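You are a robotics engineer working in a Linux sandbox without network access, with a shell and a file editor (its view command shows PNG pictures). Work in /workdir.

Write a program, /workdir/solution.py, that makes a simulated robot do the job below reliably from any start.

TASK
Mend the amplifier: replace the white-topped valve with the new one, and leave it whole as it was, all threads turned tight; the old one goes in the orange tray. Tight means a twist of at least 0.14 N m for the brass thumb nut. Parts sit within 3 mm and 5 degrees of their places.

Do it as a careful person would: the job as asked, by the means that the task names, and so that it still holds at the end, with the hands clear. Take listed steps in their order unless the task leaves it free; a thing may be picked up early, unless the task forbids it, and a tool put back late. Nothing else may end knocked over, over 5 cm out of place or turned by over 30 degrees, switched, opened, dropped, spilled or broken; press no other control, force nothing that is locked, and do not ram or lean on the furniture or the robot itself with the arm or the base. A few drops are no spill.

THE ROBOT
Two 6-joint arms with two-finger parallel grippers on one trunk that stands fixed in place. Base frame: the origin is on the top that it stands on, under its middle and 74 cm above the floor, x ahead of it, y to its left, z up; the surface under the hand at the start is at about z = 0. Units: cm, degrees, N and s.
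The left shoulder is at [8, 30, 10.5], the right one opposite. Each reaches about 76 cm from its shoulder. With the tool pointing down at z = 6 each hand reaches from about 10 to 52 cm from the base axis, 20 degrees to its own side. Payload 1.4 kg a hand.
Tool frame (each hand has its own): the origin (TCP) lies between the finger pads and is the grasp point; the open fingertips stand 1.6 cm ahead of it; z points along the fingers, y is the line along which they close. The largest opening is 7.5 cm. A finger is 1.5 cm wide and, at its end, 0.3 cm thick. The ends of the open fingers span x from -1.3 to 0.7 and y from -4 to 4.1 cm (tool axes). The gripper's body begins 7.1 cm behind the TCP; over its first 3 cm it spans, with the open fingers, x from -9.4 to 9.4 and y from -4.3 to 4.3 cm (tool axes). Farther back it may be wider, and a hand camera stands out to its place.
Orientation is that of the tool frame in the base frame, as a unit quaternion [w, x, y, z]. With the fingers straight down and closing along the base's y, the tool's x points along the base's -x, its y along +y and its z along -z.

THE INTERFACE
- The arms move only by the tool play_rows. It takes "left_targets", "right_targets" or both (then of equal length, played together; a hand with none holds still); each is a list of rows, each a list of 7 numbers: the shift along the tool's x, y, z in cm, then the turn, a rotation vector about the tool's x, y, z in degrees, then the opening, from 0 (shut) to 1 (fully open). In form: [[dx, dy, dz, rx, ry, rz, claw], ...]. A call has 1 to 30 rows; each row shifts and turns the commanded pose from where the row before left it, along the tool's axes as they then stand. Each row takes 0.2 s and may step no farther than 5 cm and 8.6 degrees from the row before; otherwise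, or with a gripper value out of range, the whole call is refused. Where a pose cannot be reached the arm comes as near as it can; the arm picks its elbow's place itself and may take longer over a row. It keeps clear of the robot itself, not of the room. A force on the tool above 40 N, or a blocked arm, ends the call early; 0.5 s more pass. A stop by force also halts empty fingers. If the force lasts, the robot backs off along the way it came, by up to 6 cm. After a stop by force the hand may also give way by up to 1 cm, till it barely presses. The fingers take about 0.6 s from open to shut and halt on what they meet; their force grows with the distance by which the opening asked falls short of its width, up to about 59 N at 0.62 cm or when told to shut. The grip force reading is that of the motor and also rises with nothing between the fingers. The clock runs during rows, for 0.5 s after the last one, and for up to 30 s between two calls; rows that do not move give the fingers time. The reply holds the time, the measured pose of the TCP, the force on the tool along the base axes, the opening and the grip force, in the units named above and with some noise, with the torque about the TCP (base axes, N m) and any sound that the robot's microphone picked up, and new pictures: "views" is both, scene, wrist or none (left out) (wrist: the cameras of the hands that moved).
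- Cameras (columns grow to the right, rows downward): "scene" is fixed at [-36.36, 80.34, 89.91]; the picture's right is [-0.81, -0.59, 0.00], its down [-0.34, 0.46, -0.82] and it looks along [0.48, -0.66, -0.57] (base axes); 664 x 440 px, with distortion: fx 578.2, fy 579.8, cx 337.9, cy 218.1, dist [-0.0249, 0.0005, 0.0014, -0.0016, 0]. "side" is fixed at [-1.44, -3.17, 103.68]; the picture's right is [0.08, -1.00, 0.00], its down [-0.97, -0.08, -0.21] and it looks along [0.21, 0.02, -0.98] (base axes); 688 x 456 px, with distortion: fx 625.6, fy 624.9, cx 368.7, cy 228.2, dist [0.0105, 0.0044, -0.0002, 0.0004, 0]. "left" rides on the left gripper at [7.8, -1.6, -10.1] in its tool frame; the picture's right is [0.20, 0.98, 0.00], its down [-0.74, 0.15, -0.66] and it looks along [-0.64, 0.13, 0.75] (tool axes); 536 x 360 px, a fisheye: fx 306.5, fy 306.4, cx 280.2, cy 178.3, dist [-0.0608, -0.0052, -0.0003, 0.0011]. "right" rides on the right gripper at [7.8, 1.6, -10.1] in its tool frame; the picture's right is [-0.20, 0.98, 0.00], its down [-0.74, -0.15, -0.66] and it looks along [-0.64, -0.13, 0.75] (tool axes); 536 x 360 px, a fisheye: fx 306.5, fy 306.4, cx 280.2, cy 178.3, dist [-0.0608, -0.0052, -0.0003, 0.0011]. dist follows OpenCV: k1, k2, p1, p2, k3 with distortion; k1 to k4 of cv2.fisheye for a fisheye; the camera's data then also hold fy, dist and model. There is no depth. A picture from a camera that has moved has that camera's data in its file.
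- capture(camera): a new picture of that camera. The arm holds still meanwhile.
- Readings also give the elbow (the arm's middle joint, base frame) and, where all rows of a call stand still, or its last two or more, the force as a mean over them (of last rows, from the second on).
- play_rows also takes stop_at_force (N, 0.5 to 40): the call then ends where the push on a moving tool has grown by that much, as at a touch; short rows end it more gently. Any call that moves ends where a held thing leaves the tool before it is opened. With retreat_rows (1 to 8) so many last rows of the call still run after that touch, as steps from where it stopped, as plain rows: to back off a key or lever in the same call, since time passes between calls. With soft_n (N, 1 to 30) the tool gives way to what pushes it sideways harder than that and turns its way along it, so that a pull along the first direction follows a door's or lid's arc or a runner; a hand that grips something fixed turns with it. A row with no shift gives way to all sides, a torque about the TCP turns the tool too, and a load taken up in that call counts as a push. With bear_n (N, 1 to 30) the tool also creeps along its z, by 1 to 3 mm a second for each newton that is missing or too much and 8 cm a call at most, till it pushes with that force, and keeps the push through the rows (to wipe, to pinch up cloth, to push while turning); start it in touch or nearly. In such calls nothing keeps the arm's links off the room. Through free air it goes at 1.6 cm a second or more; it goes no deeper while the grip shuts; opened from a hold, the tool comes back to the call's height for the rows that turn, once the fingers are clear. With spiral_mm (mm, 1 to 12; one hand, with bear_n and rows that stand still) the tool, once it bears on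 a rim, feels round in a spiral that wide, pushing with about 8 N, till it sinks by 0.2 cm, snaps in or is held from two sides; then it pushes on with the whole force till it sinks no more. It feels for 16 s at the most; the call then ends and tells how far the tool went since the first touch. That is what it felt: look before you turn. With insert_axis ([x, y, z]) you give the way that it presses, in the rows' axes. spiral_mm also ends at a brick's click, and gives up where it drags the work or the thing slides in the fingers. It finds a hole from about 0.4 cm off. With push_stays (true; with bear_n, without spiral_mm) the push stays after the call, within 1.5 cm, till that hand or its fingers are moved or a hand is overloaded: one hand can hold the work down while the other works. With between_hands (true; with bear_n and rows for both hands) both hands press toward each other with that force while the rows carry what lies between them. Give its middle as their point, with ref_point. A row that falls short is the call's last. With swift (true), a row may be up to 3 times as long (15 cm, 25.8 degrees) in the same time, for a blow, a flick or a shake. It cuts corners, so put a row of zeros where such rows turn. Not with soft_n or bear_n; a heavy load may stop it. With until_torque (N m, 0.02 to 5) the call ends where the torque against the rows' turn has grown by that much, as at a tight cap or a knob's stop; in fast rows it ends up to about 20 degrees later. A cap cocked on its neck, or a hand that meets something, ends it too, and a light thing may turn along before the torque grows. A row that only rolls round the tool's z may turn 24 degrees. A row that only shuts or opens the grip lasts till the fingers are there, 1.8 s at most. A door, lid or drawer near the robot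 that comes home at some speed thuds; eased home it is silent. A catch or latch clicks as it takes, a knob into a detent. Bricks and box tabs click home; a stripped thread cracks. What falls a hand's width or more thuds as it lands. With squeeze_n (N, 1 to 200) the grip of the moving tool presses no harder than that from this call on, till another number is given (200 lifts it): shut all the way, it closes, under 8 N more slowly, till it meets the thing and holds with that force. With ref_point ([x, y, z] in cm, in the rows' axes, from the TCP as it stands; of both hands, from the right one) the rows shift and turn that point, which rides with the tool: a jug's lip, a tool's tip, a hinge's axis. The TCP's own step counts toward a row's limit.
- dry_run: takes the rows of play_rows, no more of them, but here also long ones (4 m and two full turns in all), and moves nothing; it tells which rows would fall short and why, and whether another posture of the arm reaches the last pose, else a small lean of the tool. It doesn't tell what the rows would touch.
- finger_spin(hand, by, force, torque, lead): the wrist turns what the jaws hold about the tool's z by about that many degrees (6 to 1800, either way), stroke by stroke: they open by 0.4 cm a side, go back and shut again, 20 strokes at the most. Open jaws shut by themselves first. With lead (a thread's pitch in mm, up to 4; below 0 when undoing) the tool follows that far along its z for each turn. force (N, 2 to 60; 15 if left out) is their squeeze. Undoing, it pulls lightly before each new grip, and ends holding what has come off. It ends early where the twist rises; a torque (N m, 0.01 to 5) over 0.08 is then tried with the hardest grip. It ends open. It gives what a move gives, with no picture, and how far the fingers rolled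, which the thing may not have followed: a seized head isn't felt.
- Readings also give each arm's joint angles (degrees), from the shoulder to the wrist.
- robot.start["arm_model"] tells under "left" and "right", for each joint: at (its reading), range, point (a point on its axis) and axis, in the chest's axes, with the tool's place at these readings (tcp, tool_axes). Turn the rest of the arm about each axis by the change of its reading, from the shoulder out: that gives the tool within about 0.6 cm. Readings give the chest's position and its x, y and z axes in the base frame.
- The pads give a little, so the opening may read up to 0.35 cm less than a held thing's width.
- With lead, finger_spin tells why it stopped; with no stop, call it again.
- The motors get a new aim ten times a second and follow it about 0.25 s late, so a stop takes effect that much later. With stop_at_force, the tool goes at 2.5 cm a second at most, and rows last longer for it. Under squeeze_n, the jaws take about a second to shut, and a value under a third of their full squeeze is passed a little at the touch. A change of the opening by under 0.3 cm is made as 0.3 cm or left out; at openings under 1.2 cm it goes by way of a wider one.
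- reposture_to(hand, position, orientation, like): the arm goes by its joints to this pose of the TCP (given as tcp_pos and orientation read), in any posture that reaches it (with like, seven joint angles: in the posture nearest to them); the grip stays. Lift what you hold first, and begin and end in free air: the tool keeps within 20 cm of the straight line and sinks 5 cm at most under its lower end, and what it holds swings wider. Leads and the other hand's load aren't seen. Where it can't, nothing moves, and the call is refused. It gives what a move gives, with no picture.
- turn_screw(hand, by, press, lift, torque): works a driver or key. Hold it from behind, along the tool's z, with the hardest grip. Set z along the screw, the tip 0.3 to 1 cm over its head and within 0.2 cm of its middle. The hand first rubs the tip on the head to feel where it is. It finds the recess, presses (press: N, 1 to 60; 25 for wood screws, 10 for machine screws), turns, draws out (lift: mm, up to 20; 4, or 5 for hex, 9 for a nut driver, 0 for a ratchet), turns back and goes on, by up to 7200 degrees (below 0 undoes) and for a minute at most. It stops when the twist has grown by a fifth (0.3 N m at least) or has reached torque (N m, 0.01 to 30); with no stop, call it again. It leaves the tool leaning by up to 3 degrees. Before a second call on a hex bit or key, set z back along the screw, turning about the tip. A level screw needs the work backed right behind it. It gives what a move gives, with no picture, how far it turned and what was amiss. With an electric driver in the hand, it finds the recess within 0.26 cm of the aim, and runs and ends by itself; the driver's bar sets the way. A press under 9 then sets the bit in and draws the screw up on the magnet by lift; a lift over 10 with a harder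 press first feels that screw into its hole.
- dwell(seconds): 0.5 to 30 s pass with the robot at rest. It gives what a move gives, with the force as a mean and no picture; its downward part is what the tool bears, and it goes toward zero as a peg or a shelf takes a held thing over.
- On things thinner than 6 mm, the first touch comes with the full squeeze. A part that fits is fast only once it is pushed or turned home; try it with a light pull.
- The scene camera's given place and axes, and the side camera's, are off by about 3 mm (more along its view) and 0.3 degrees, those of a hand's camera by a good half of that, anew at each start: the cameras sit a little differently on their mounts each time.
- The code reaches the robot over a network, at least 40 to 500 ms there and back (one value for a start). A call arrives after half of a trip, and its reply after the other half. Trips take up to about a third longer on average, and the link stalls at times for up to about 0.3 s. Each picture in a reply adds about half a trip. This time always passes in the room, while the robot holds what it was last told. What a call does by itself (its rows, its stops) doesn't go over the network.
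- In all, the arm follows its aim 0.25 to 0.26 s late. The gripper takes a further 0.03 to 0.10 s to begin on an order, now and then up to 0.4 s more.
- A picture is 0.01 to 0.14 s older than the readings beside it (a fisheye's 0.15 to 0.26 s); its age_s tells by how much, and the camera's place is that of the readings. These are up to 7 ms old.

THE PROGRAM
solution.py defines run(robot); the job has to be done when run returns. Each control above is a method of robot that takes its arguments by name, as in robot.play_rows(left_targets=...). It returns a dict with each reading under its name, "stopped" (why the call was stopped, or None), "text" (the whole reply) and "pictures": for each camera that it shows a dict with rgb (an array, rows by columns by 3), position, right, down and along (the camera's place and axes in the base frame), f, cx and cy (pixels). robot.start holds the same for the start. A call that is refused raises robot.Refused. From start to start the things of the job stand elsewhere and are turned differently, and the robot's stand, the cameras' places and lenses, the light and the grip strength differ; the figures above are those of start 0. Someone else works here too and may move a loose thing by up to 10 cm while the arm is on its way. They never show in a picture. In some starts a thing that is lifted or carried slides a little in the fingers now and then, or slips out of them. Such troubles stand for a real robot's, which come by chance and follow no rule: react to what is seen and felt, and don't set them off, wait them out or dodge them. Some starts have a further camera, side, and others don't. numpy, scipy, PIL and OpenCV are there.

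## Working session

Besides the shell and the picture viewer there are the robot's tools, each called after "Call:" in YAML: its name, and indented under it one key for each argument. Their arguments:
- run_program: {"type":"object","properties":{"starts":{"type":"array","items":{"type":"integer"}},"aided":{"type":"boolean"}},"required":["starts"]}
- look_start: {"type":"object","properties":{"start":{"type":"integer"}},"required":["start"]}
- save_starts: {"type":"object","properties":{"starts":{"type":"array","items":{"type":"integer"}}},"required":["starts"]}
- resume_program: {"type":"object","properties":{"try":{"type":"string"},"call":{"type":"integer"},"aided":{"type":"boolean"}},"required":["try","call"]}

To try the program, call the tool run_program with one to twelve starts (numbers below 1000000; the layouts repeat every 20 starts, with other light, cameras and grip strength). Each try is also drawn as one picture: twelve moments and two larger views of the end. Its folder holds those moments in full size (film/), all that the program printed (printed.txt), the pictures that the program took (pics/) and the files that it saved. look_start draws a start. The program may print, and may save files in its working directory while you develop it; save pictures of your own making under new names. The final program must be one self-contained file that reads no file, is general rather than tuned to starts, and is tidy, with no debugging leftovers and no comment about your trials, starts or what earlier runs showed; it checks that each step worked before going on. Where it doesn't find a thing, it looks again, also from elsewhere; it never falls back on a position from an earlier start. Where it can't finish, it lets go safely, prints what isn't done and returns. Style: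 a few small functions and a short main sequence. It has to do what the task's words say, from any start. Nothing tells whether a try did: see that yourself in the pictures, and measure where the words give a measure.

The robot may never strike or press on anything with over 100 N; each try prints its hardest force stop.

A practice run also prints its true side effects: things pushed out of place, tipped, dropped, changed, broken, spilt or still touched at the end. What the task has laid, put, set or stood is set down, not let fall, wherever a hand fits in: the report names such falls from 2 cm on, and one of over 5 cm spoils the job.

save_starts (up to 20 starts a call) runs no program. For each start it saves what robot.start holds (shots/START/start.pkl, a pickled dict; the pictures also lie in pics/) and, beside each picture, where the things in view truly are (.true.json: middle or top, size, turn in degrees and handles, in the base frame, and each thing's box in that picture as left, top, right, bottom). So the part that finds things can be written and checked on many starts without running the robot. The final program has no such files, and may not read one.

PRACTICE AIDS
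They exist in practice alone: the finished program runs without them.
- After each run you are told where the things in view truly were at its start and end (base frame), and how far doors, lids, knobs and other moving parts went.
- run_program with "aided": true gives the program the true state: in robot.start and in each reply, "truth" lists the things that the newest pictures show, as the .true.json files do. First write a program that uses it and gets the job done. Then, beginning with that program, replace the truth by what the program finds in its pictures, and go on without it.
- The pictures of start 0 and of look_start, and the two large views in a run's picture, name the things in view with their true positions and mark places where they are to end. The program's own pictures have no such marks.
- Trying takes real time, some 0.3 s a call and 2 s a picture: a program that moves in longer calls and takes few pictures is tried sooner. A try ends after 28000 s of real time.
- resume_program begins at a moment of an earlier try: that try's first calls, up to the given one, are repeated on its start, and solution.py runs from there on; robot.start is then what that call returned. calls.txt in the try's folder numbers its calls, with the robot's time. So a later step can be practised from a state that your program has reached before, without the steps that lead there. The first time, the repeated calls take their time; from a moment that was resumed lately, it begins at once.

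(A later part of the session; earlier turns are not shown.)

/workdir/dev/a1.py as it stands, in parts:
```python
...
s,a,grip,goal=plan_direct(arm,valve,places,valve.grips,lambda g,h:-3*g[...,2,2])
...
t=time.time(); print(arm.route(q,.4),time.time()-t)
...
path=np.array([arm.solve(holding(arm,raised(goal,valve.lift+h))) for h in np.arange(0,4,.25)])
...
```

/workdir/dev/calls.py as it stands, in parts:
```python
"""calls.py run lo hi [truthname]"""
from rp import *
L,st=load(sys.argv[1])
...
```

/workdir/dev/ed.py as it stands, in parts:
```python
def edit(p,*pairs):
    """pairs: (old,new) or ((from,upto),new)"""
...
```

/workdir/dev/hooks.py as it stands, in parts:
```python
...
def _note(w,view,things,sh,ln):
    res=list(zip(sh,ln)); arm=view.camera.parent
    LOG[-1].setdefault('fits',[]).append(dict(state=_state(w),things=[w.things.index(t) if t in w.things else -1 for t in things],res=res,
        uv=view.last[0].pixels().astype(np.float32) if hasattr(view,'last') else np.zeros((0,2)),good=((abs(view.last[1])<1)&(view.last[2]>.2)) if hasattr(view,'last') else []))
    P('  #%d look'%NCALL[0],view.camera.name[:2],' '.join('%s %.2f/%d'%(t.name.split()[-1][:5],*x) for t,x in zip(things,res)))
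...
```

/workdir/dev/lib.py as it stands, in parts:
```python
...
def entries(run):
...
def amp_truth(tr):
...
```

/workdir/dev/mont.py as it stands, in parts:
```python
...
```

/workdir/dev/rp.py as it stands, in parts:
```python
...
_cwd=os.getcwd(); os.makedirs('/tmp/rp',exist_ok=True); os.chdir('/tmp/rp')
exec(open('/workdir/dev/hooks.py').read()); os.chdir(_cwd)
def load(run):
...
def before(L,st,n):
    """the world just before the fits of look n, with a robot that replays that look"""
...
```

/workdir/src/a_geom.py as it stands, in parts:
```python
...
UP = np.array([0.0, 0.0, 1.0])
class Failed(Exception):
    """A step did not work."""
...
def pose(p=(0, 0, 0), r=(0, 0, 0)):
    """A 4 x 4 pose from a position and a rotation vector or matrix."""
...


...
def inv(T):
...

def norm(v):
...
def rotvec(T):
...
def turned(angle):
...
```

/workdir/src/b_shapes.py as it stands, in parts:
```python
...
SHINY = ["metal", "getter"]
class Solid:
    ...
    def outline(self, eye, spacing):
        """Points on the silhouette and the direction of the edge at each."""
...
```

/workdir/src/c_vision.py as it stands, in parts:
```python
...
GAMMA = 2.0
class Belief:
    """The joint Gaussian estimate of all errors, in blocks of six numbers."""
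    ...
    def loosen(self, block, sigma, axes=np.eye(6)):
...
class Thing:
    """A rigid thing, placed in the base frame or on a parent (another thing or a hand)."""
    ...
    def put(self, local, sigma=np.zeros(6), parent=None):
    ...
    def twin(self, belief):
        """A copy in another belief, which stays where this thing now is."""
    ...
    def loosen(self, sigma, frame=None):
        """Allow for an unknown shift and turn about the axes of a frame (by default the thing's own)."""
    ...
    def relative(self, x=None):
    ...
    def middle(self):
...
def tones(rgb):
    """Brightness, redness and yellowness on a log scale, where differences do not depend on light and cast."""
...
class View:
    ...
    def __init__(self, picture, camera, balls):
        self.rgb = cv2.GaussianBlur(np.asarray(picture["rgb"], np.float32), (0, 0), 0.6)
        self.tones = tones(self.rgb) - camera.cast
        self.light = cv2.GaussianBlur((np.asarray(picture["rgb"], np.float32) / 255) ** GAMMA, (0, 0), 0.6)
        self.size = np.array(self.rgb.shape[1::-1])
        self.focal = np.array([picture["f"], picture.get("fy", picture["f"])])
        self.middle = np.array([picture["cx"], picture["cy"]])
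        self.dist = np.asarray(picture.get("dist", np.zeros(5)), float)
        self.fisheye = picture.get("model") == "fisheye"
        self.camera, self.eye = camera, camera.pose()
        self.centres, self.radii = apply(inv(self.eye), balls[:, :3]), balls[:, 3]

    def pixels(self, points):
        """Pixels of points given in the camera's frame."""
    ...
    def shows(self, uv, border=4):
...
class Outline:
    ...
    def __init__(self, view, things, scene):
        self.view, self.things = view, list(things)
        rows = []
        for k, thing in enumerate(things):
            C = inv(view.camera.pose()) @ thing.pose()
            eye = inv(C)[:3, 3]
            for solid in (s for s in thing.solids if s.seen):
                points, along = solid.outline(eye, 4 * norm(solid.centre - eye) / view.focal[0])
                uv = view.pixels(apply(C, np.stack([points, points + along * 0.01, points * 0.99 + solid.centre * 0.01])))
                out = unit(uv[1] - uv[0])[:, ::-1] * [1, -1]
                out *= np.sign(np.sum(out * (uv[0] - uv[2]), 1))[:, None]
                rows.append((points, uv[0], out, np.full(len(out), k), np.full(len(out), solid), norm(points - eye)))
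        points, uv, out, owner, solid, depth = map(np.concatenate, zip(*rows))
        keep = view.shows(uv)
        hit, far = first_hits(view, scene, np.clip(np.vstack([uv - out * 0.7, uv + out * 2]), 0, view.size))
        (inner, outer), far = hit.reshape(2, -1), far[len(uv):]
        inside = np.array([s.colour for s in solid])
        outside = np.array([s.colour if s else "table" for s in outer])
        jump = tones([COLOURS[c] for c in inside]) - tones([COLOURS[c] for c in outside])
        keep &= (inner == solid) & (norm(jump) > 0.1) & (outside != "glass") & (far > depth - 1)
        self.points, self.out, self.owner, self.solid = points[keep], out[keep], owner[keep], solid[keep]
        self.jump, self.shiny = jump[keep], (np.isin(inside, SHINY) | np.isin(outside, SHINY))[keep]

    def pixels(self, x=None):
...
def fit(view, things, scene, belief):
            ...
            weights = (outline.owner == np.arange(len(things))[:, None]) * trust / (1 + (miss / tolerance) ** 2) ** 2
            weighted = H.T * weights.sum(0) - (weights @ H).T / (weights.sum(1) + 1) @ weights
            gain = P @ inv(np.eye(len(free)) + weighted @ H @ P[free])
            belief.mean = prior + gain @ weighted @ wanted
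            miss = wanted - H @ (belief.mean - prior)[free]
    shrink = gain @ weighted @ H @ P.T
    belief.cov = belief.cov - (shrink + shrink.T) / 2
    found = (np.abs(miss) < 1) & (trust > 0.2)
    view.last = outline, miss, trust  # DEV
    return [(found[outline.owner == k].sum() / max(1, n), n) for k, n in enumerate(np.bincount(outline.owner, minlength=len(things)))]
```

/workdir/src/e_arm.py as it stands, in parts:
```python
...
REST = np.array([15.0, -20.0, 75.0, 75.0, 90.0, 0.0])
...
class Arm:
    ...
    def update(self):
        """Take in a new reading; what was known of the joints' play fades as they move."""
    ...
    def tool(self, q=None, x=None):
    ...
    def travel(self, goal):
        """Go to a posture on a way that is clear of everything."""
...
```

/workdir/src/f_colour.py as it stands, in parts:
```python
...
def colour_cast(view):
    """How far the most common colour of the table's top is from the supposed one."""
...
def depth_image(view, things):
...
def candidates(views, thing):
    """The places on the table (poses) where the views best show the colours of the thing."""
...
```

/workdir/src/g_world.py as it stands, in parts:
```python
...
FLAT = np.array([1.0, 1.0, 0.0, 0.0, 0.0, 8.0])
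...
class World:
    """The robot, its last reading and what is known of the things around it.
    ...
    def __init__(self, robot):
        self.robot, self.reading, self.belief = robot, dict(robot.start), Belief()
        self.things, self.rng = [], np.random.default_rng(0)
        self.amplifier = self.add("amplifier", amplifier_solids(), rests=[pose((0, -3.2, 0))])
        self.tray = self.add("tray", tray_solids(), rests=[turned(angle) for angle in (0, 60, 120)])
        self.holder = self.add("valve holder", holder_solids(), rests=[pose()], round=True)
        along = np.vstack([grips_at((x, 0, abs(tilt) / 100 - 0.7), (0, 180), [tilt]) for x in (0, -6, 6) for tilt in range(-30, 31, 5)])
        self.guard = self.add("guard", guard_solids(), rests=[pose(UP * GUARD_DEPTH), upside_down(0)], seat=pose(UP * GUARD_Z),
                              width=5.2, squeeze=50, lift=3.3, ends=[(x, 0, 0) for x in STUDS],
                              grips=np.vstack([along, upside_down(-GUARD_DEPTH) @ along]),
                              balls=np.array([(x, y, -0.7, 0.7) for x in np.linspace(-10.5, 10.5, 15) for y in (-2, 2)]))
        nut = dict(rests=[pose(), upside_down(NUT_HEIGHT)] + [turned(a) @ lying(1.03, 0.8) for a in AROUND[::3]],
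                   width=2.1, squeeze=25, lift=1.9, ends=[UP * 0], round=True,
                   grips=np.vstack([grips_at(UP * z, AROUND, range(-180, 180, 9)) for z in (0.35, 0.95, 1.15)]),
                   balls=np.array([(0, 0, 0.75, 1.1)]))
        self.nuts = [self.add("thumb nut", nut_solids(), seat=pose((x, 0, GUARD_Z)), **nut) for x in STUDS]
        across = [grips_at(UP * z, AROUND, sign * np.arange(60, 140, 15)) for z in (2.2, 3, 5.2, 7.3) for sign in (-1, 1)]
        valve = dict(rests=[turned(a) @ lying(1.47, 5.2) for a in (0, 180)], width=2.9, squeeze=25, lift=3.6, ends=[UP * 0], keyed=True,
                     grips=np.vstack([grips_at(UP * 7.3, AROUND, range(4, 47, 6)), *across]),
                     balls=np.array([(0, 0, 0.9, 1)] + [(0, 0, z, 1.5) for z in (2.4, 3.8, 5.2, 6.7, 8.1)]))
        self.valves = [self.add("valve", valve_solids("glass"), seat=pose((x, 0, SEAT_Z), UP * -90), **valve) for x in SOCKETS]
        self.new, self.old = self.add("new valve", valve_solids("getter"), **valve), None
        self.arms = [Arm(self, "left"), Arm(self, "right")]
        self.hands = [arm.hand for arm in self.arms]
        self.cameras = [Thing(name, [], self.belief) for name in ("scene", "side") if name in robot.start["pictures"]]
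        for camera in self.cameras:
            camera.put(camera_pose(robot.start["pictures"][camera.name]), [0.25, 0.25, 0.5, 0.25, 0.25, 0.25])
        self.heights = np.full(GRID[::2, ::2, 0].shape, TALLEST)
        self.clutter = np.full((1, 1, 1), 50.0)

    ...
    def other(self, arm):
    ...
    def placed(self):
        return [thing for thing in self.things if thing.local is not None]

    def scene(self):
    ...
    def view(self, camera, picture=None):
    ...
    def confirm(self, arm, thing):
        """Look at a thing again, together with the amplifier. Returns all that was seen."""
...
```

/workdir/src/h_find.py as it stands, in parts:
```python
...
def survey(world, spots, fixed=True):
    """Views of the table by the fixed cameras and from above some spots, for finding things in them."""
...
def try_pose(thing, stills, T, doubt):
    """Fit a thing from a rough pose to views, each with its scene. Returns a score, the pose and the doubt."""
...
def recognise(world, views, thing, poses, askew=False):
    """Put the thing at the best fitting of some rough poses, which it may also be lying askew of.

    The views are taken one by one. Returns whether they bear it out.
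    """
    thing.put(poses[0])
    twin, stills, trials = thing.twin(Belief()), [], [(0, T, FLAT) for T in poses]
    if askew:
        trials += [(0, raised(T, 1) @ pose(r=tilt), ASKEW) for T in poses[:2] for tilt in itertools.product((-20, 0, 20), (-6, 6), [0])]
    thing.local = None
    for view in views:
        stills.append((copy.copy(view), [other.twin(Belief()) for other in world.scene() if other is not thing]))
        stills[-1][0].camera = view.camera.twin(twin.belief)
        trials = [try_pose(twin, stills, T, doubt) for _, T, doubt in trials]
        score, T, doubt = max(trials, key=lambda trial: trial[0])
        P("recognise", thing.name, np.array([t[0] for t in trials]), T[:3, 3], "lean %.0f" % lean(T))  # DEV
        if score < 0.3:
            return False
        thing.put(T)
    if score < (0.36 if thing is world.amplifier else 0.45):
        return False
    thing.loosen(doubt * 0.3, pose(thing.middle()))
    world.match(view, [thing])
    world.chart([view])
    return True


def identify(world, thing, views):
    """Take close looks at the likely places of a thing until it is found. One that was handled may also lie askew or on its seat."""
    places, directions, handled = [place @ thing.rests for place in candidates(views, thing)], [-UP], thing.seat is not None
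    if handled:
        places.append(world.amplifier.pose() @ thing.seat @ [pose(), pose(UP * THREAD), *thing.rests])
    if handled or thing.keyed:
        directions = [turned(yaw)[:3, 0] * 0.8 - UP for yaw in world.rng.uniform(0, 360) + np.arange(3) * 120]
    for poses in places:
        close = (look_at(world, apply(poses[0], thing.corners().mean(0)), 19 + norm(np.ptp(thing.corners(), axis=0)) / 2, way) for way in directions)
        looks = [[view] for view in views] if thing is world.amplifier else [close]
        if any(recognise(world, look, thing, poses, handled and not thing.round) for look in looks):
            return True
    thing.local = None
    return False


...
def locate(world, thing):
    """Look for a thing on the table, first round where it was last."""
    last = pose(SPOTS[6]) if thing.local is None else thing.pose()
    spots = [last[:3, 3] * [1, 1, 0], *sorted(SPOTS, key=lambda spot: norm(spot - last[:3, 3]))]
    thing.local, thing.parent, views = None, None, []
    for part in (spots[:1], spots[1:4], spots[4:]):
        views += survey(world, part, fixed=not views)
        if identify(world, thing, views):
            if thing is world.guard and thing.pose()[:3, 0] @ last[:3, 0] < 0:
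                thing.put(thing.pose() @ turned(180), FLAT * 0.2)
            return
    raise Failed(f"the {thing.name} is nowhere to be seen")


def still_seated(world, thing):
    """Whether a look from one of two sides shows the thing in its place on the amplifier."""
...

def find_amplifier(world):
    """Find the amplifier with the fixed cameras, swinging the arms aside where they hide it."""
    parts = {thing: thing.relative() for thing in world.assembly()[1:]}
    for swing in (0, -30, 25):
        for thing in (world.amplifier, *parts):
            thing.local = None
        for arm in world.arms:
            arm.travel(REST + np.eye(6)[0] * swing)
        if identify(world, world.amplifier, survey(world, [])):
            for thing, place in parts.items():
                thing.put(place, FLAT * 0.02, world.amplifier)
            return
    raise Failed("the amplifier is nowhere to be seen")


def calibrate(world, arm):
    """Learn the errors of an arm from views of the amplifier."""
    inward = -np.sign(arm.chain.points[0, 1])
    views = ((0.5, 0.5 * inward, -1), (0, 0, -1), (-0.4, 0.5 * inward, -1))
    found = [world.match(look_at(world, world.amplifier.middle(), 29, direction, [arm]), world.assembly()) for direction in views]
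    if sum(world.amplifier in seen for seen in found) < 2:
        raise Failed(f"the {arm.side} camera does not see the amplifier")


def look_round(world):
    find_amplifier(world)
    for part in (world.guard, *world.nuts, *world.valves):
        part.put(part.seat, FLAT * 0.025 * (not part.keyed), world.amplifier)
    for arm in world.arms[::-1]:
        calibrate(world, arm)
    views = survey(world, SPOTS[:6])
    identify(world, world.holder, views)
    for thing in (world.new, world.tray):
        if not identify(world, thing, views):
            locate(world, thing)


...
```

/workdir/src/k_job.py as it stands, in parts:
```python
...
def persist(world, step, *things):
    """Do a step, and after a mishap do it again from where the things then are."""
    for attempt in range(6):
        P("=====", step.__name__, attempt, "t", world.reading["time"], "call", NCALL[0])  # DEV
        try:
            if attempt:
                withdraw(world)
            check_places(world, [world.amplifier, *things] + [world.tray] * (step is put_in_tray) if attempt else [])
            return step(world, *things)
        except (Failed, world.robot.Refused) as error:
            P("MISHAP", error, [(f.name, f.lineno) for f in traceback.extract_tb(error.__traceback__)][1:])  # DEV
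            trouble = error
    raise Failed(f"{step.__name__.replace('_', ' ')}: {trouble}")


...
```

```bash
cd /workdir; sed -n 255,335p runs/024_start9/log.txt | grep -v "viewpoint\|^roll" | cut -c1-170 | sed 's/  */ /g; s/valve 0.00\/0//g' | head -64; sed -n 340,347p runs/024_start37/log.txt | cut -c1-170; cd dev; python3 calls.py 024_start9 536 549 "new valve" valve| cut -c1-220; python3 - <<'E'
from lib import *
L=entries('024_start5'); print([(e['n'],round(e['cpu'])) for e in L if e['n'] and e['n']%80==0], L[-1]['n'], L[-1]['cpu'])
E
grep -h "^cpu" ../runs/024*/log.txt | tr '\n' ';'; ls -la ../runs/024_start5 | head -20
```

```text
 #460 look ri valve 0.87/53
direct new valve -inf left [ 0.26 -0.26 8.25] tilt 10 [14.96 5.87 4. ] lean 0
handover -inf []
 #462 look ri valve 0.90/61
 #464 look ri valve 0.81/59
 #466 look ri valve 0.76/62
direct new valve -0.75 left [0.38 0.66 4.53] tilt 120 [37.82 30.11 1.48] lean 90
 #470 look le ampli 0.38/99   valve 0.73/94
 #470 look le   valve 0.70/93
 #470 look le ampli 0.35/97   valve 0.69/93
 #470 look le   valve 0.71/94
 #478 look le ampli 0.15/59   valve 0.66/116
 #478 look le   valve 0.68/116
 #478 look le ampli 0.20/60   valve 0.68/115
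 #478 look le   valve 0.62/117
MISHAP the fingers missed the new valve [('plug_in', 1750), ('bring', 1476), ('park', 1520), ('bring', 1466), ('pick', 1412), ('take', 1382), ('clamp', 1367)]
===== plug_in 1 t 983.6 call 486
candidates amplifier [(0.58, 18.0, 6.5, 280), (0.44, 26.0, 8.0, 100), (0.38, 21.0, 6.5, 130), (0.38, 54.5, 25.5, 250)]
recognise amplifier [0.57] [14.9 5.8 -0. ] lean 0
 #493 look sc ampli 0.65/72
 #494 look sc ampli 0.66/73  
 #495 look si ampli 0.81/322 valve 0.81/27 valve 0.82/33
 #498 look ri ampli 0.64/109  
candidates new valve [(0.4, 28.5, -9.5, 340), (0.28, 41.5, 44.5, 320)]
recognise new valve [ 0.79 0.41 0.67 0.66 0.73 0.73 0.49 0.7 0.41 -0.52 0.45 0.43 0.49 -0.55] [23.87 -7.29 1.47] lean 90
recognise new valve [ 0.73 0.4 0.66 0.67 0.67 0.67 0.66 0.67 0.37 0.3 0.32 -0.68 0.36 -0.61] [23.87 -7.3 1.47] lean 90
recognise new valve [ 0.73 0.38 0.65 0.67 0.67 0.66 0.66 0.67 0.34 0.31 0.33 0.31 -0.72 -0.71] [23.93 -7.33 1.47] lean 90
 #507 look le valve 0.87/53
 #510 look ri valve 0.85/40
 #513 look le valve 0.79/56
 #516 look ri valve 0.77/53
direct new valve -inf left [ 0.26 -0.26 8.25] tilt 10 [14.89 5.83 4. ] lean 0
handover -inf []
 #519 look ri valve 0.89/61
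 #522 look ri valve 0.77/43
 #525 look ri valve 0.90/52
direct new valve -1.15 right [-0.98 0.26 7.23] tilt 105 [ 7.57 -9.46 1.5 ] lean 90
 #529 look ri ampli 0.26/19   valve 0.82/65
 #529 look ri   valve 0.78/65
 #529 look ri ampli 0.21/19   valve 0.80/65
 #529 look ri   valve 0.82/65
 #532 look ri ampli 0.00/7   valve 0.72/102
 #532 look ri ampli 0.00/7   valve 0.71/102
 #536 look ri ampli 0.00/1   valve 0.69/64
 #536 look ri ampli 0.00/1   valve 0.68/66
direct new valve 2.24 right [-0.88 0.25 7.32] tilt 105 [ 7.57 -9.46 1.5 ] lean 90
 #540 look ri ampli 0.61/376 valve 0.67/3 valve 0.62/65 valve 0.00/58
 #540 look ri ampli 0.61/376 valve 0.67/3 valve 0.63/65
 #540 look ri ampli 0.60/376 valve 0.67/3 valve 0.65/65 valve 0.38/34
 #548 play_rows 1144.9 ['stopped in row 1 (right hand): the force on the tool passed its limit at 40 N (the readings are from after the stop); the commanded pose is now 
 #550 look sc ampli 0.68/73  
 #551 look si ampli 0.78/128 valve 0.41/27 
 #551 look si ampli 0.78/128 
 #552 play_rows 1150.1 ['right hand out of reach, approached as far as the arm can: row 5 (row 5: joint 4 at its end (1 is at the shoulder); short by 0.4 cm and 0.0 degr
MISHAP the right arm was stopped on its way [('plug_in', 1750), ('bring', 1476), ('park', 1524), ('locate', 1205), ('survey', 1103), ('<genexpr>', 1103), ('look_at', 1094
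===== plug_in 2 t 1150.1 call 552
candidates amplifier [(0.58, 18.0, 6.5, 280), (0.44, 26.0, 8.0, 100), (0.39, 21.5, 6.0, 130), (0.38, 54.5, 25.5, 250)]
  viewpoint right [10.37 22.25  1.03] 3.9
  viewpoint right [10.37 22.25  1.03] 4.3
  viewpoint right [10.37 22.25  1.03] 4.1
  viewpoint right [10.37 22.25  1.03] 3.6
  viewpoint right [10.37 22.25  1.03] 2.9
  viewpoint right [10.37 22.25  1.03] 2.9
nudge thumb nut 1 -0.5398651491653614 [ 8.81 22.51  2.9  11.81 20.77  2.9 ] tilt 30
  #565 play_rows 1104.2 ["right hand out of reach, approached as far as the arm can: row 26 (row 26: the arm would meet the robot's body; short by 0.9 cm and 2.0 degrees)
536 look right
537 1122.0 l 4 [30.58, 23.57, 34.28] w 7.45 g 0.2 F [0.0, 2.0, -3.0] [([13.2, 10.3, 8.8], -76.0, 0), ([27.8, -9.7, 4.7], 66.0, 90), ([15.7, 0.6, 8.8], -76.0, 0)]
538 1129.8 r 30 [17.18, -10.68, 15.22] w 2.57 g 24.6 F [1.4, 1.5, 3.9] [([13.2, 10.3, 8.8], -76.0, 0), ([14.2, -9.3, 10.8], 79.0, 33), ([15.7, 0.6, 8.8], -76.0, 0)]
539 1132.3 r 6 [15.82, -12.45, 6.15] w 2.45 g 24.0 F [0.5, -0.4, 2.7] [([13.2, 10.3, 8.8], -76.0, 0), ([11.4, -11.6, 2.7], 85.0, 67), ([15.7, 0.6, 8.8], -76.0, 0)]
540 look right
541 1135.3 r 6 [16.5, -12.52, 3.74] w 2.41 g 21.6 F [-2.5, 0.3, 12.0] [([13.2, 10.3, 8.8], -76.0, 0), ([11.6, -11.8, 2.4], 88.0, 108), ([15.7, 0.6, 8.8], -76.0, 0)]
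542 1136.5 r 2 [16.48, -12.56, 3.69] w 2.41 g 21.5 F [-2.4, -4.3, 13.9] [([13.2, 10.3, 8.8], -76.0, 0), ([11.6, -11.8, 2.4], 88.0, 108), ([15.7, 0.6, 8.8], -76.0, 0)]
543 1137.7 r 2 [16.61, -12.54, 3.75] w 2.41 g 22.8 F [-1.6, -2.0, 16.9] [([13.2, 10.3, 8.8], -76.0, 0), ([11.8, -11.8, 2.6], 89.0, 111), ([15.7, 0.6, 8.8], -76.0, 0)]
544 1138.9 r 2 [16.64, -12.55, 3.73] w 2.41 g 22.2 F [-2.2, -1.1, 16.9] [([13.2, 10.3, 8.8], -76.0, 0), ([11.8, -11.8, 2.6], 89.0, 111), ([15.7, 0.6, 8.8], -76.0, 0)]
545 1140.0 r 2 [16.72, -12.53, 3.72] w 2.41 g 22.1 F [-7.1, -2.4, 17.1] [([13.2, 10.3, 8.8], -76.0, 0), ([11.9, -11.8, 2.6], 89.0, 111), ([15.7, 0.6, 8.8], -76.0, 0)]
546 1141.4 r 3 [16.76, -12.53, 3.71] w 2.41 g 22.0 F [-4.8, 0.2, 18.0] [([13.2, 10.3, 8.8], -76.0, 0), ([11.9, -11.8, 2.6], 89.0, 111), ([15.7, 0.6, 8.8], -76.0, 0)]
547 1143.8 r 8 [16.81, -12.56, 3.61] w 2.41 g 22.7 F [-6.4, 0.0, 21.3] [([13.2, 10.3, 8.8], -76.0, 0), ([12.0, -11.8, 2.6], 89.0, 111), ([15.7, 0.6, 8.8], -76.0, 0)]
548 1144.9 r 1 [16.48, -13.26, 1.94] w 4.3 g 0.1 F [-0.3, 0.3, -0.6] [([13.2, 10.3, 8.8], -76.0, 0), ([11.4, -12.8, 1.5], 88.0, 91), ([15.7, 0.6, 8.8], -76.0, 0)]
549 1146.9 r 6 [16.61, -13.75, 5.47] w 4.3 g 0.1 F [0.1, 0.0, -2.7] [([13.2, 10.3, 8.8], -76.0, 0), ([11.4, -12.8, 1.5], 88.0, 91), ([15.7, 0.6, 8.8], -76.0, 0)]
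[(80, 17), (160, 23), (240, 28), (320, 39), (400, 89), (480, 135), (560, 179)] 626 219.023912853
cpu 252 s, memory 889 MB;cpu 498 s, memory 863 MB;cpu 122 s, memory 369 MB;cpu 112 s, memory 333 MB;cpu 174 s, memory 437 MB;cpu 167 s, memory 508 MB;cpu 83 s, memory 331 MB;cpu 148 s, memory 384 MB;cpu 190 s, memory 480 MB;total 20916
drwxr-xr-x  4 agent agent     4096 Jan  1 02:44 .
drwxr-xr-x 95 agent agent     4096 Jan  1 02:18 ..
-rw-r--r--  1 agent agent    13382 Jan  1  1970 calls.txt
drwxr-xr-x  2 agent agent     4096 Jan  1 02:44 film
-rw-r--r--  1 agent agent  1614712 Jan  1  1970 film.png
-rw-r--r--  1 agent agent 19606177 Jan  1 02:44 log.pkl
-rw-r--r--  1 agent agent    30699 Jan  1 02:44 log.txt
drwxr-xr-x  2 agent agent    20480 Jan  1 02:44 pics
-rw-r--r--  1 agent agent      144 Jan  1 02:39 printed.txt
-rw-r--r--  1 agent agent    96690 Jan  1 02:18 solution.py
```

```bash
cd /workdir
cp -r src src_024; cd dev; cat ed.py | head -20; cat rec.py | head -30; grep -n "\.rgb\|heading(\|lean(" ../src/*.py | grep -v "# DEV" | head
cat > e1.py <<'E'
from ed import edit
edit('src/c_vision.py',
("        keep = view.shows(uv)\n        hit,","        keep = view.shows(uv) & (view.focal[0] * np.array([s.radius for s in solid]) > 2 * depth)\n        hit,"),
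("""        self.rgb = cv2.GaussianBlur(np.asarray(picture["rgb"], np.float32), (0, 0), 0.6)
        self.tones = tones(self.rgb) - camera.cast
        self.light = cv2.GaussianBlur((np.asarray(picture["rgb"], np.float32) / 255) ** GAMMA, (0, 0), 0.6)
        self.size = np.array(self.rgb.shape[1::-1])
""","""        rgb = np.asarray(picture["rgb"], np.float32)
        self.tones = tones(cv2.GaussianBlur(rgb, (0, 0), 0.6)) - camera.cast
        self.light = cv2.GaussianBlur((rgb / 255) ** GAMMA, (0, 0), 0.6)
        self.size = np.array(rgb.shape[1::-1])
"""))
edit('src/g_world.py',
("        return [thing for thing in self.things if thing.local is not None]\n",
 "        lost = [thing for thing in self.things if thing.local is None]\n        return [thing for thing in self.things if thing not in lost and thing.parent not in lost]\n"))
edit('src/h_find.py',
("    if askew:\n","    parts = [Thing(part.name, part.solids, twin.belief, local=part.relative(), parent=twin) for part in world.things if part.parent is thing]\n    if askew:\n"),
("        stills.append((copy.copy(view), [other.twin(Belief()) for other in world.scene() if other is not thing]))",
 "        stills.append((copy.copy(view), parts + [other.twin(Belief()) for other in world.scene() if thing not in (other, other.parent)]))"))
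E
python3 e1.py
cat > ampt.py <<'E'
from rp import *
import gc
runs={}
for d in sorted(glob.glob('/workdir/runs/0[12][0-9]_start*')):
    if int(d.split('/')[-1][:3])>=19 and os.path.exists(d+'/log.pkl'): runs[int(d.split('start')[-1])]=d.split('/')[-1]
data={}
for n,r in sorted(runs.items()):
    try: L,st=load(r)
    except Exception as e: print(r,e); continue
    caps=[]
    for k in range(1,40):
        e=L.get(k)
        if not e: break
        if e['control']=='capture':
            if e['args']['camera'] in('left','right'): break
            p=dict(e['reply']['pictures'][e['args']['camera']]); p['rgb']=e['reply']['pictures'][e['args']['camera']]['rgb']
            caps.append((k,e['args']['camera'],p,{a:b for a,b in reading.items() if a!='pictures'}))
        else: reading=e['reply']
    data[n]=(st,caps); del L; gc.collect()
pickle.dump(data,open('/tmp/ampdata.pkl','wb')); print({n:[c[0] for c in v[1]] for n,v in data.items()})
E
timeout 550 python3 ampt.py | cut -c1-1200
```

```text
def edit(p,*pairs):
    """pairs: (old,new) or ((from,upto),new)"""
    p='/workdir/'+p; s=open(p).read()
    for a,b in pairs:
        if isinstance(a,tuple):
            i=s.index(a[0]); j=s.index(a[1],i) if a[1] else len(s); s=s[:i]+b+s[j:]
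        else:
            assert s.count(a)==1,(p,a,s.count(a)); s=s.replace(a,b)
    open(p,'w').write(s)
"""rec.py run thingindex x,y,yaw looks... : replays recognise on logged looks"""
from rp import *
import time,rp,lib
def replay(run,k,xyz,ns,L=None,st=None):
    if L is None: L,st=load(run)
    w,_,_=world_at(L,st,ns[0]); t=w.things[k]
    if k==9: t.seat=np.eye(4)
    def views():
        for n in ns:
            m=n
            while 'fits' not in L[m]: m-=1
            keep=t.local; restore(w,L[m]['fits'][-1]['state'])
            for i in range(m+1,n+1):
                w.reading.update(L[i]['reply'])
                for a in w.arms: a.update()
            t.local,t.parent=keep,None; w.belief.forget(t.block,np.zeros(6))
            name,p=list(L[n]['reply']['pictures'].items())[0]
            yield w.view([a.camera for a in w.arms if a.side==name][0],p)
    World.note=lambda w,v,th,sh,ln:print('  match',sh,ln); lib.P=print
    poses=pose((*xyz[:2],0),UP*xyz[2])@t.rests if xyz else [w.amplifier.pose()@raised(t.seat,THREAD)]
    t0=time.time(); ok=recognise(w,views(),t,poses,not t.round); print(ok,'%.0f s'%(time.time()-t0),ok and (t.middle(),'lean %.0f'%lean(t.pose())))
    return w,t
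if __name__=='__main__': replay(sys.argv[1],int(sys.argv[2]),eval(sys.argv[3]),list(map(int,sys.argv[4:])))
../src/a_geom.py:70:def heading(v):
../src/a_geom.py:74:def lean(T):
../src/c_vision.py:99:        self.rgb = cv2.GaussianBlur(np.asarray(picture["rgb"], np.float32), (0, 0), 0.6)
../src/c_vision.py:100:        self.tones = tones(self.rgb) - camera.cast
../src/c_vision.py:102:        self.size = np.array(self.rgb.shape[1::-1])
{1: [5, 6, 7, 8], 3: [5, 6, 7, 8], 4: [5, 6, 7, 8], 5: [5, 6, 7, 8, 11, 12], 6: [5, 6, 7, 8], 7: [5, 6, 7, 8], 9: [5, 6, 7, 8], 10: [5, 6, 7, 8], 12: [5, 6, 7, 8], 13: [5, 6, 7, 8], 14: [5, 6, 7, 8], 15: [5, 6, 7, 8], 17: [5, 6, 7, 8], 18: [5, 6, 8, 9], 19: [5, 6, 7, 8], 20: [5, 6, 7, 8], 21: [5, 6, 7, 8, 11, 12, 15, 16], 22: [5, 6, 7, 8], 23: [5, 6, 7, 8], 24: [5, 6, 7, 8], 25: [5, 6, 7, 8], 26: [5, 6, 7, 8], 27: [5, 6, 7, 8], 28: [5, 6, 7, 8], 29: [5, 6, 7, 8], 30: [5, 6, 7, 8], 31: [5, 6, 7, 8], 32: [5, 6, 7, 8], 33: [5, 6, 7, 8], 34: [5, 6, 7, 8], 35: [5, 6, 7, 8], 37: [5, 6, 7, 8], 38: [5, 6, 8, 9, 12, 13], 39: [5, 6, 7, 8], 41: [5, 6, 7, 8], 42: [5, 6, 7, 8], 44: [5, 6, 7, 8], 46: [5, 6, 7, 8], 52: [5, 6, 8, 9], 56: [5, 6, 7, 8], 62: [5, 6, 7, 8]}
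```

```bash
cd /workdir/dev; sed -n 1,30p lib.py; cat > ampe.py <<'E'
from rp import *
import lib
lib.P=lambda *a:None
data=pickle.load(open('/tmp/ampdata.pkl','rb'))
part=int(sys.argv[1])
for n,(st,caps) in list(data.items())[part::2]:
    class R: start=st
    w=World(R); World.note=lambda *a:None
    A=amp_truth(st['truth'])
    for c in w.cameras: c.cast=colour_cast(w.view(c,st['pictures'][c.name]))
    for k in range(2,len(caps),2):
        w.reading.update(caps[k][3])
        for a in w.arms: a.update()
        views=[w.view(c,x[2]) for c,x in zip(w.cameras,caps[k:k+2])]
        for v in views: v.depth=depth_image(v,w.scene())
        for use in ([views],[views,views[:1]])[k==2]:
            amp=w.amplifier; out=[]; t0=time.time()
            for place in candidates(use,amp)[:2]:
                E=inv(A)@place@amp.rests[0]; s='(%.0fcm %.0f)'%(norm((inv(A@inv(amp.rests[0]))@place)[:2,3]),rotvec(E)[2])
                for v in use:
                    amp.put(place); twin=amp.twin(Belief()); amp.local=None
                    parts=[Thing(p.name,p.solids,twin.belief,local=p.seat,parent=twin) for p in (w.guard,*w.nuts,*w.valves)]
                    vv=copy.copy(v); vv.camera=v.camera.twin(twin.belief); still=[(vv,parts+[h.twin(Belief()) for h in w.hands])]
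                    good,bad=[0],[0]
                    for a in (0,-25,25,180):
                        sc,T,_=try_pose(twin,still,place@turned(a)@amp.rests[0],FLAT); E=inv(A)@T
                        (good if norm(E[:3,3])<2 and abs(rotvec(E)[2])<4 else bad).append(sc)
                    s+=' %.2f/%.2f'%(max(good),max(bad))
                out.append(s)
            print(n,k//2,len(use),' | '.join(out),'%.0fs'%(time.time()-t0),flush=True)
E
(timeout 570 python3 ampe.py 0 > /tmp/a0.txt 2>&1 &) ; timeout 570 python3 ampe.py 1 > /tmp/a1.txt 2>&1; sleep 3; sort -n /tmp/a0.txt /tmp/a1.txt | sed 's/0\.\([0-9]\)/.\1/g' | head -90
```

```text
import glob,pickle,sys,time
sys.path.insert(0,'/workdir/dev')
for f in sorted(glob.glob('/workdir/src/[a-y]*.py')): exec(compile(open(f).read(),f,'exec'))
from mont import mont
np.set_printoptions(precision=2, suppress=True, linewidth=200)
class Pic(dict):
    def __getitem__(s,k):
        v=dict.__getitem__(s,k)
        return cv2.imread(v)[:,:,::-1] if k=='rgb' and isinstance(v,str) else v
def entries(run):
    d=glob.glob(f'/workdir/runs/{run}')[0]; f=open(d+'/log.pkl','rb'); L=[]
    try:
        while 1: L.append(pickle.load(f))
    except (EOFError,pickle.UnpicklingError): pass
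    if isinstance(L[0],list): return L[0]
    pics=iter(sorted((p for p in glob.glob(d+'/pics/*.png') if '/000_' not in p),key=lambda p:int(p.split('/')[-1].split('_')[0])))
    for e in L[1:]:
        for c,p in (e['reply'].get('pictures') or {}).items():
            e['reply']['pictures'][c]=Pic(p,rgb=next(pics,None))
    return L
def rpose(r,h):
    w,x,y,z=r[h+'_orientation']; return pose(r[h+'_tcp_pos'],Rotation.from_quat([x,y,z,w]).as_matrix())
def cpose(p): return pose(p['position'],Rotation.from_matrix(np.array([p['right'],p['down'],p['along']]).T).as_matrix())
def amp_truth(tr):
    g=[t for t in tr if t['name']=='valve amplifier'][0]; yaw=g['yaw']
    n=[np.array(t['centre']) for t in tr if t['name']=='brass thumb nut' and abs(t['centre'][2]-15.5)<.15]
    if len(n)==2:
        d=n[0]-n[1]; y=np.degrees(np.arctan2(d[1],d[0])); yaw=yaw+np.clip((y-yaw+90)%180-90,-.5,.5)
    return pose([*g['centre'][:2],0],[0,0,yaw])@pose((0,-3.2,0))
def draw(rgb,uv,good,s=2,crop=None):
1 1 1 (1cm 4) .83/.25 | (5cm 24) .83/.49 3s
1 1 2 (1cm 4) .83/.25 .72/.36 | (3cm 124) .00/.27 .00/.35 4s
3 1 1 (1cm -0) .87/.32 | (2cm 130) .00/.33 3s
3 1 2 (1cm -0) .87/.32 .68/.21 | (6cm -40) .88/.18 .66/.23 4s
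4 1 1 (0cm 3) .78/.27 | (28cm 13) .00/.18 3s
4 1 2 (0cm 3) .78/.27 .83/.34 | (28cm 13) .00/.18 .00/.13 4s
5 1 1 (43cm -136) .00/.03 | (36cm -116) .00/.07 3s
5 1 2 (32cm 14) .00/.05 .00/.20 | (8cm -166) .57/.36 .00/.14 5s
5 2 2 (0cm 4) .65/.35 .78/.21 | (4cm -46) .62/.24 .79/.14 5s
6 1 1 (34cm 5) .00/.14 | (35cm 86) .00/.13 2s
6 1 2 (1cm 5) .66/.35 .70/.15 | (5cm 36) .68/.21 .00/.18 4s
7 1 1 (5cm 42) .90/.14 | (9cm -18) .00/.35 4s
7 1 2 (0cm 2) .91/.23 .77/.28 | (2cm 122) .00/.20 .00/.25 4s
9 1 1 (1cm 6) .67/.26 | (9cm -174) .00/.16 2s
9 1 2 (1cm -5) .65/.21 .81/.30 | (3cm 126) .00/.08 .00/.15 6s
10 1 1 (0cm 5) .68/.20 | (46cm 35) .00/.10 3s
10 1 2 (0cm -5) .69/.20 .69/.15 | (2cm -125) .00/.17 .00/.22 6s
12 1 1 (47cm -113) .00/.08 | (54cm -93) .00/.03 2s
12 1 2 (56cm -103) .00/.03 .00/.04 | (6cm 37) .00/.16 .80/.16 5s
13 1 1 (1cm -1) .67/.20 | (5cm 39) .67/.12 3s
13 1 2 (1cm -1) .67/.18 .79/.37 | (5cm 39) .66/.11 .00/.77 4s
14 1 1 (0cm 5) .83/.29 | (2cm 125) .00/.29 2s
14 1 2 (1cm -5) .83/.29 .71/.36 | (2cm 125) .00/.29 .00/.14 4s
15 1 1 (47cm -104) .00/.04 | (56cm -64) .00/.03 2s
15 1 2 (8cm -24) .00/.13 .00/.66 | (1cm -4) .58/.23 .65/.17 4s
17 1 1 (3cm 26) .70/.13 | (43cm -74) .00/.06 3s
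17 1 2 (0cm 6) .70/.13 .78/.34 | (3cm 136) .00/.15 .00/.19 8s
18 1 1 (4cm -37) .86/.14 | (1cm -7) .85/.24 4s
18 1 2 (5cm -47) .85/.20 .81/.16 | (1cm -7) .85/.24 .79/.33 5s
19 1 1 (0cm -1) .76/.28 | (46cm -61) .00/.09 3s
19 1 2 (0cm -1) .76/.28 .65/.25 | (8cm -171) .67/.14 .63/.36 9s
20 1 1 (6cm 4) .77/.37 | (44cm -96) .00/.05 3s
20 1 2 (1cm -6) .76/.23 .80/.24 | (7cm 14) .72/.23 .79/.31 7s
21 1 1 (4cm -36) .75/.76 | (62cm -106) .00/.05 2s
21 1 2 (4cm -36) .75/.31 .00/.77 | (62cm -96) .00/.04 .00/.12 4s
21 2 2 (6cm -46) .79/.15 .00/.65 | (62cm -96) .00/.05 .00/.14 4s
21 3 2 (4cm 34) .80/.20 .71/.34 | (4cm -36) .76/.75 .00/.71 4s
22 1 1 (36cm 3) .00/.14 | (38cm 63) .00/.09 2s
22 1 2 (0cm 3) .67/.33 .58/.21 | (7cm 63) .00/.17 .00/.14 4s
23 1 1 (1cm -0) .79/.27 | (2cm 130) .00/.27 5s
23 1 2 (0cm -0) .79/.27 .73/.21 | (3cm 140) .00/.77 .00/.21 9s
24 1 1 (3cm -7) .83/.27 | (4cm 43) .80/.18 3s
24 1 2 (3cm -7) .83/.27 .79/.32 | (5cm 73) .00/.33 .00/.29 4s
25 1 1 (1cm 4) .55/.22 | (5cm 34) .00/.23 2s
25 1 2 (0cm 4) .55/.23 .90/.35 | (2cm -176) .55/.20 .89/.36 6s
26 1 1 (1cm 5) .75/.26 | (4cm 126) .00/.16 4s
26 1 2 (1cm 5) .75/.28 .66/.18 | (4cm 126) .00/.17 .00/.27 7s
27 1 1 (1cm 2) .85/.31 | (49cm -78) .00/.03 3s
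27 1 2 (1cm 2) .85/.31 .85/.21 | (11cm -18) .00/.20 .00/.39 5s
28 1 1 (0cm 5) .72/.19 | (52cm -115) .00/.09 3s
28 1 2 (1cm -5) .72/.20 .78/.18 | (51cm -115) .00/.09 .00/.05 5s
29 1 1 (49cm -94) .00/.07 | (40cm -25) .00/.14 3s
29 1 2 (1cm -5) .54/.28 .84/.27 | (9cm 75) .00/.14 .00/.17 6s
30 1 1 (49cm -85) .00/.07 | (2cm 15) .67/.28 2s
30 1 2 (1cm -5) .68/.27 .62/.20 | (49cm -85) .00/.06 .00/.02 5s
31 1 1 (1cm 2) .81/.33 | (6cm 42) .80/.14 4s
31 1 2 (0cm 2) .80/.32 .52/.35 | (5cm 152) .80/.32 .00/.36 6s
32 1 1 (2cm 7) .81/.29 | (2cm 117) .00/.23 4s
32 1 2 (1cm -3) .81/.29 .86/.31 | (6cm 47) .79/.17 .00/.80 5s
33 1 1 (1cm 9) .59/.18 | (5cm 39) .59/.11 4s
33 1 2 (1cm -1) .60/.20 .58/.33 | (5cm 39) .59/.11 .00/.21 5s
34 1 1 (49cm -55) .00/.06 | (51cm -115) .00/.07 2s
34 1 2 (0cm -5) .77/.35 .79/.33 | (1cm -175) .76/.36 .79/.33 5s
35 1 1 (1cm -4) .77/.29 | (56cm -124) .00/.09 2s
35 1 2 (1cm -4) .76/.30 .83/.33 | (7cm -54) .00/.21 .00/.27 4s
37 1 1 (48cm -94) .00/.10 | (35cm 76) .00/.10 3s
37 1 2 (6cm 46) .00/.59 .00/.15 | (2cm 6) .75/.40 .79/.25 5s
38 1 1 (9cm -67) .00/.26 | (43cm 133) .00/.10 3s
38 1 2 (34cm 63) .00/.12 .00/.16 | (57cm -117) .00/.00 .00/.04 3s
38 2 2 (5cm -47) .83/.10 .00/.19 | (1cm 3) .84/.23 .75/.29 3s
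39 1 1 (1cm -1) .87/.33 | (6cm -91) .00/.28 5s
39 1 2 (1cm -1) .87/.34 .77/.34 | (2cm -121) .00/.35 .00/.11 7s
41 1 1 (1cm 4) .83/.39 | (57cm -116) .00/.17 3s
41 1 2 (1cm 4) .83/.37 .48/.17 | (6cm 44) .80/.19 .00/.17 4s
42 1 1 (4cm 153) .79/.20 | (34cm -17) .00/.14 2s
42 1 2 (0cm 3) .79/.24 .60/.28 | (3cm 143) .00/.21 .59/.28 4s
44 1 1 (34cm 83) .00/.08 | (34cm -117) .00/.06 5s
44 1 2 (2cm 3) .44/.28 .75/.31 | (12cm 43) .00/.18 .00/.35 4s
46 1 1 (34cm 86) .00/.14 | (36cm 45) .00/.08 2s
46 1 2 (0cm 5) .64/.32 .68/.18 | (8cm 66) .00/.23 .00/.12 6s
56 1 1 (1cm 9) .89/.32 | (3cm 119) .00/.20 4s
56 1 2 (0cm -1) .88/.32 .83/.24 | (3cm 119) .00/.19 .00/.12 7s
```

```bash
cd /workdir/dev; grep -n "view.last\|\.last" *.py | cut -c1-120 | head; sed -n 66,78p ../src/a_geom.py; sed -n 106,120p ../src/b_shapes.py
cat > e2.py <<'E'
from ed import edit
edit('src/c_vision.py',
("    view.last = outline, miss, trust  # DEV\n","    view.dots = outline.pixels().astype(np.float32), found  # DEV\n"))
edit('dev/hooks.py',
("uv=view.last[0].pixels().astype(np.float32) if hasattr(view,'last') else np.zeros((0,2)),good=((abs(view.last[1])<1)&(view.last[2]>.2)) if hasattr(view,'last') else []","uv=getattr(view,'dots',[np.zeros((0,2))])[0],good=getattr(view,'dots',[0,[]])[1]"))
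edit('src/k_job.py',("            trouble = error\n","            trouble = str(error)\n"))
edit('src/g_world.py',
("rests=[pose((0, -3.2, 0))])","rests=[turned(a) @ pose((0, -3.2, 0)) for a in (0, -25, 25, 180)])"),
("[0.25, 0.25, 0.5, 0.25, 0.25, 0.25]","[0.3, 0.3, 0.6, 0.33, 0.33, 0.33]"))
edit('src/h_find.py',
("    if score < (0.36 if thing is world.amplifier else 0.45):\n        return False\n    thing.loosen(doubt * 0.3, pose(thing.middle()))\n",
 "    if score < (0.5 if parts else 0.45):\n        return False\n    thing.loosen(doubt * (1.5 if parts else 0.3), pose(thing.middle()))\n"),
("def identify(world, thing, views):","def identify(world, thing, views, hints=()):"),
("    places, directions, handled = [place @ thing.rests for place in candidates(views, thing)], [-UP], thing.seat is not None\n",
 "    places = [place @ thing.rests for place in (*hints, *candidates(views, thing))]\n    directions, handled = [-UP], thing.seat is not None\n"),
("        if identify(world, thing, views):\n            if thing is world.guard","        if identify(world, thing, views, [pose(spots[0])] * thing.round):\n            if thing is world.guard"),
(("def find_amplifier","def calibrate"),'''def find_amplifier(world):
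    """Find the amplifier with the fixed cameras, swinging the arms aside where they hide it, or else with those of the hands."""
    amplifier = world.amplifier
    last = [] if amplifier.local is None else [amplifier.pose()]
    for swing in (0, -30, 25):
        for arm in world.arms:
            arm.travel(REST + np.eye(6)[0] * swing)
        amplifier.local = None
        if identify(world, amplifier, survey(world, []), [T @ inv(amplifier.rests[0]) for T in last]):
            return
    if not last:
        return locate(world, amplifier)
    amplifier.put(*last, FLAT)
    if not still_seated(world, amplifier):
        raise Failed("the amplifier is nowhere to be seen")


'''),
("""    find_amplifier(world)
    for part in (world.guard, *world.nuts, *world.valves):
        part.put(part.seat, FLAT * 0.025 * (not part.keyed), world.amplifier)
""","""    for part in (world.guard, *world.nuts, *world.valves):
        part.put(part.seat, FLAT * 0.025 * (not part.keyed), world.amplifier)
    find_amplifier(world)
"""))
E
python3 e2.py
cat > shiny.py <<'E'
"""compare nut fits with and without shiny brass"""
from rp import *
import lib,rp
run=sys.argv[1]; L,st=load(run); rows=[]
for n,e in L.items():
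    if 'fits' not in e or not n: continue
    f=e['fits'][0]
    if e['args']['camera'] not in('left','right'): continue
    ks=[k for k in f['things'] if k in(4,5) and f['state']['things'][k][1]!=('thing',0)]
    if not ks or len(f['things'])<2: continue
    out=[]
    for sh in (0,1):
        lib.SHINY[:]=['metal','getter']+['brass']*sh
        w,arm=before(L,st,n); World.note=lambda *a:None; t=w.things[ks[0]]
        loc,par=f['state']['things'][ks[0]]
        if loc is None or t.local is None or not np.allclose(loc,t.local):
            t.put(loc,[0.12,0.12,0.12,1.5,1.5,2] if par else FLAT*.3,w.arms[par[1]] if par else None)
        try: s=w.confirm(arm,t)[t]
        except Failed: s=0
        out.append((s,(inv(arm.tool())@t.pose())))
    D=inv(out[0][1])@out[1][1]
    print('%d%s %.2f>%.2f d%.2f r%.1f |'%(n,'h' if par else 't',out[0][0],out[1][0],norm(D[:3,3]),norm(rotvec(D))),end=' ',flush=True)
print()
E
(timeout 500 python3 shiny.py 024_start21 > /tmp/s0.txt 2>&1; timeout 200 python3 shiny.py 024_start56 >> /tmp/s0.txt 2>&1) & (timeout 250 python3 shiny.py 023_start44 >/tmp/s1.txt 2>&1;  timeout 250 python3 shiny.py 024_start62 >>/tmp/s1.txt 2>&1); wait; cat /tmp/s0.txt /tmp/s1.txt | sed 's/0\.\([0-9]\)/.\1/g' | cut -c1-1500
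```

```text
a5.py:7:            o,m,t=v.last; uv=o.pixels(); c=uv.mean(0).astype(int)
hooks.py:37:        uv=view.last[0].pixels().astype(np.float32) if hasattr(view,'last') else np.zeros((0,2)),good=((abs(
lib.py:38:    o,miss,trust=view.last
rp.py:35:        w.lastview=view; print('   ',' '.join('%s %.2f/%d'%(t.name.split()[-1][:5],*x) for t,*x in zip(things,s
def turned(angle):
    return pose(r=UP * angle)


def heading(v):
    return np.degrees(np.arctan2(v[1], v[0]))


def lean(T):
    """The angle between the z axis of a pose and the vertical."""
    return np.degrees(np.arccos(np.clip(T[2, 2], -1, 1)))


def valve_solids(top):
    dome = [(1.42, 6.62)] + [(1.42 * np.cos(a), 8.1 + 1.52 * np.sin(a)) for a in np.radians([0, 20, 40, 60, 82])]
    solids = [Solid(rod(1.485, PIN_LENGTH, 3.8), "brown"), Solid(rod(1.38, 3.8, 6.62, sides=12), "glass", seen=False),
              Solid(lathe(dome, sides=16), top, seen=top != "glass"),
              Solid(box((1.48, 1.52), (-0.125, 0.125), (1.8, 3.2)), "ivory", hard=False)]
    pin = [(0.08, 0), (0.16, 0.2), (0.16, PIN_LENGTH)]
    return solids + [Solid(lathe(pin, x, y, 8), "brass", seen=False, hard=False) for x, y in PINS]


def holder_solids():
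    return [Solid(rod(3.4, 0, HOLDER_Z, sides=28), "wood"), Solid(rod(1.58, HOLDER_Z, HOLDER_Z + 0.01), "bore", hard=False)]


def tray_solids():
    rim = np.vstack([lathe([(0.9, 0), (1.05, 2.8)], x, y, 16) for x in (-3.2, 3.2) for y in (-5.2, 5.2)])
182h .60>.86 d.02 r.3 | 209t .00>.60 d.18 r.2 | 229t .78>.86 d.01 r.0 | 234t .77>.88 d.00 r.0 | 238h .65>.75 d.01 r.2 | 241h .30>.70 d.02 r.8 | 438t .93>.93 d.00 r.0 | 441t .82>.92 d.00 r.0 | 446h .62>.84 d.02 r.3 | 449h .58>.71 d.01 r.7 | 582h .84>.88 d.00 r.2 | 585h .79>.88 d.00 r.3 | 1022t .70>.89 d.00 r.1 | 1026t .66>.86 d.01 r.1 | 1030h .58>.71 d.00 r.0 | 1034h .68>.75 d.06 r.5 | 
165h .72>.80 d.01 r.2 | 167h .73>.89 d.01 r.2 | 259h .77>.86 d.00 r.1 | 261h .72>.79 d.00 r.1 | 416t .80>.96 d.01 r.0 | 419t .82>1.00 d.00 r.0 | 424h .76>.80 d.00 r.1 | 426h .69>.76 d.01 r.2 | 428h .78>.76 d.00 r.2 | 431h .70>.77 d.00 r.3 | 433h .69>.69 d.01 r.1 | 434h .71>.71 d.00 r.0 | 583t .84>.92 d.01 r.0 | 586t .81>.81 d.01 r.0 | 591h .76>.89 d.01 r.0 | 594h .73>.82 d.01 r.1 | 602h .82>.93 d.00 r.2 | 604h .86>.93 d.00 r.1 | 605h .91>.93 d.00 r.0 | 
169h .70>.80 d.01 r.2 | 171h .82>.86 d.00 r.4 | 627h .74>.80 d.00 r.1 | 629h .83>.86 d.01 r.1 | 800t .94>.98 d.01 r.0 | 803t .78>.80 d.01 r.0 | 809h .78>.84 d.01 r.1 | 811h .69>.86 d.00 r.2 | 819h .76>.86 d.01 r.1 | 821h .74>.90 d.00 r.1 | 830h .77>.84 d.00 r.1 | 832h .72>.74 d.00 r.1 | 833h .73>.75 d.00 r.1 | 999t .00>.00 d.00 r.0 | 1018t .90>.94 d.00 r.0 | 1021t .91>.93 d.01 r.0 | 1026h .77>.80 d.00 r.1 | 1028h .74>.86 d.00 r.4 | 1033h .72>.79 d.00 r.2 | 1035h .84>.88 d.01 r.0 | 1036h .79>.88 d.00 r.1 | 
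169h .80>.90 d.02 r.3 | 171h .66>.85 d.00 r.5 | 572h .72>.74 d.00 r.0 | 575h .60>.72 d.01 r.7 | 757t .82>.86 d.00 r.0 | 760t .75>.83 d.01 r.0 | 765h .62>.76 d.01 r.1 | 767h .85>.97 d.01 r.1 | 772h .68>.88 d.01 r.3 | 774h .78>.93 d.00 r.2 | 780h .76>.75 d.08 r1.9 | 782h .85>.88 d.00 r.2 | 783h .82>.90 d.01 r.1 | 941t .86>.88 d.00 r.0 | 945t .82>.84 d.00 r.0 | 950h .76>.80 d.00 r.1 | 953h .67>.80 d.01 r.3 | 959h .76>.82 d.00 r.4 | 963h .76>.82 d.00 r.4 | 965h .73>.84 d.00 r.3 | 966h .77>.80 d.01 r.2 | 
```

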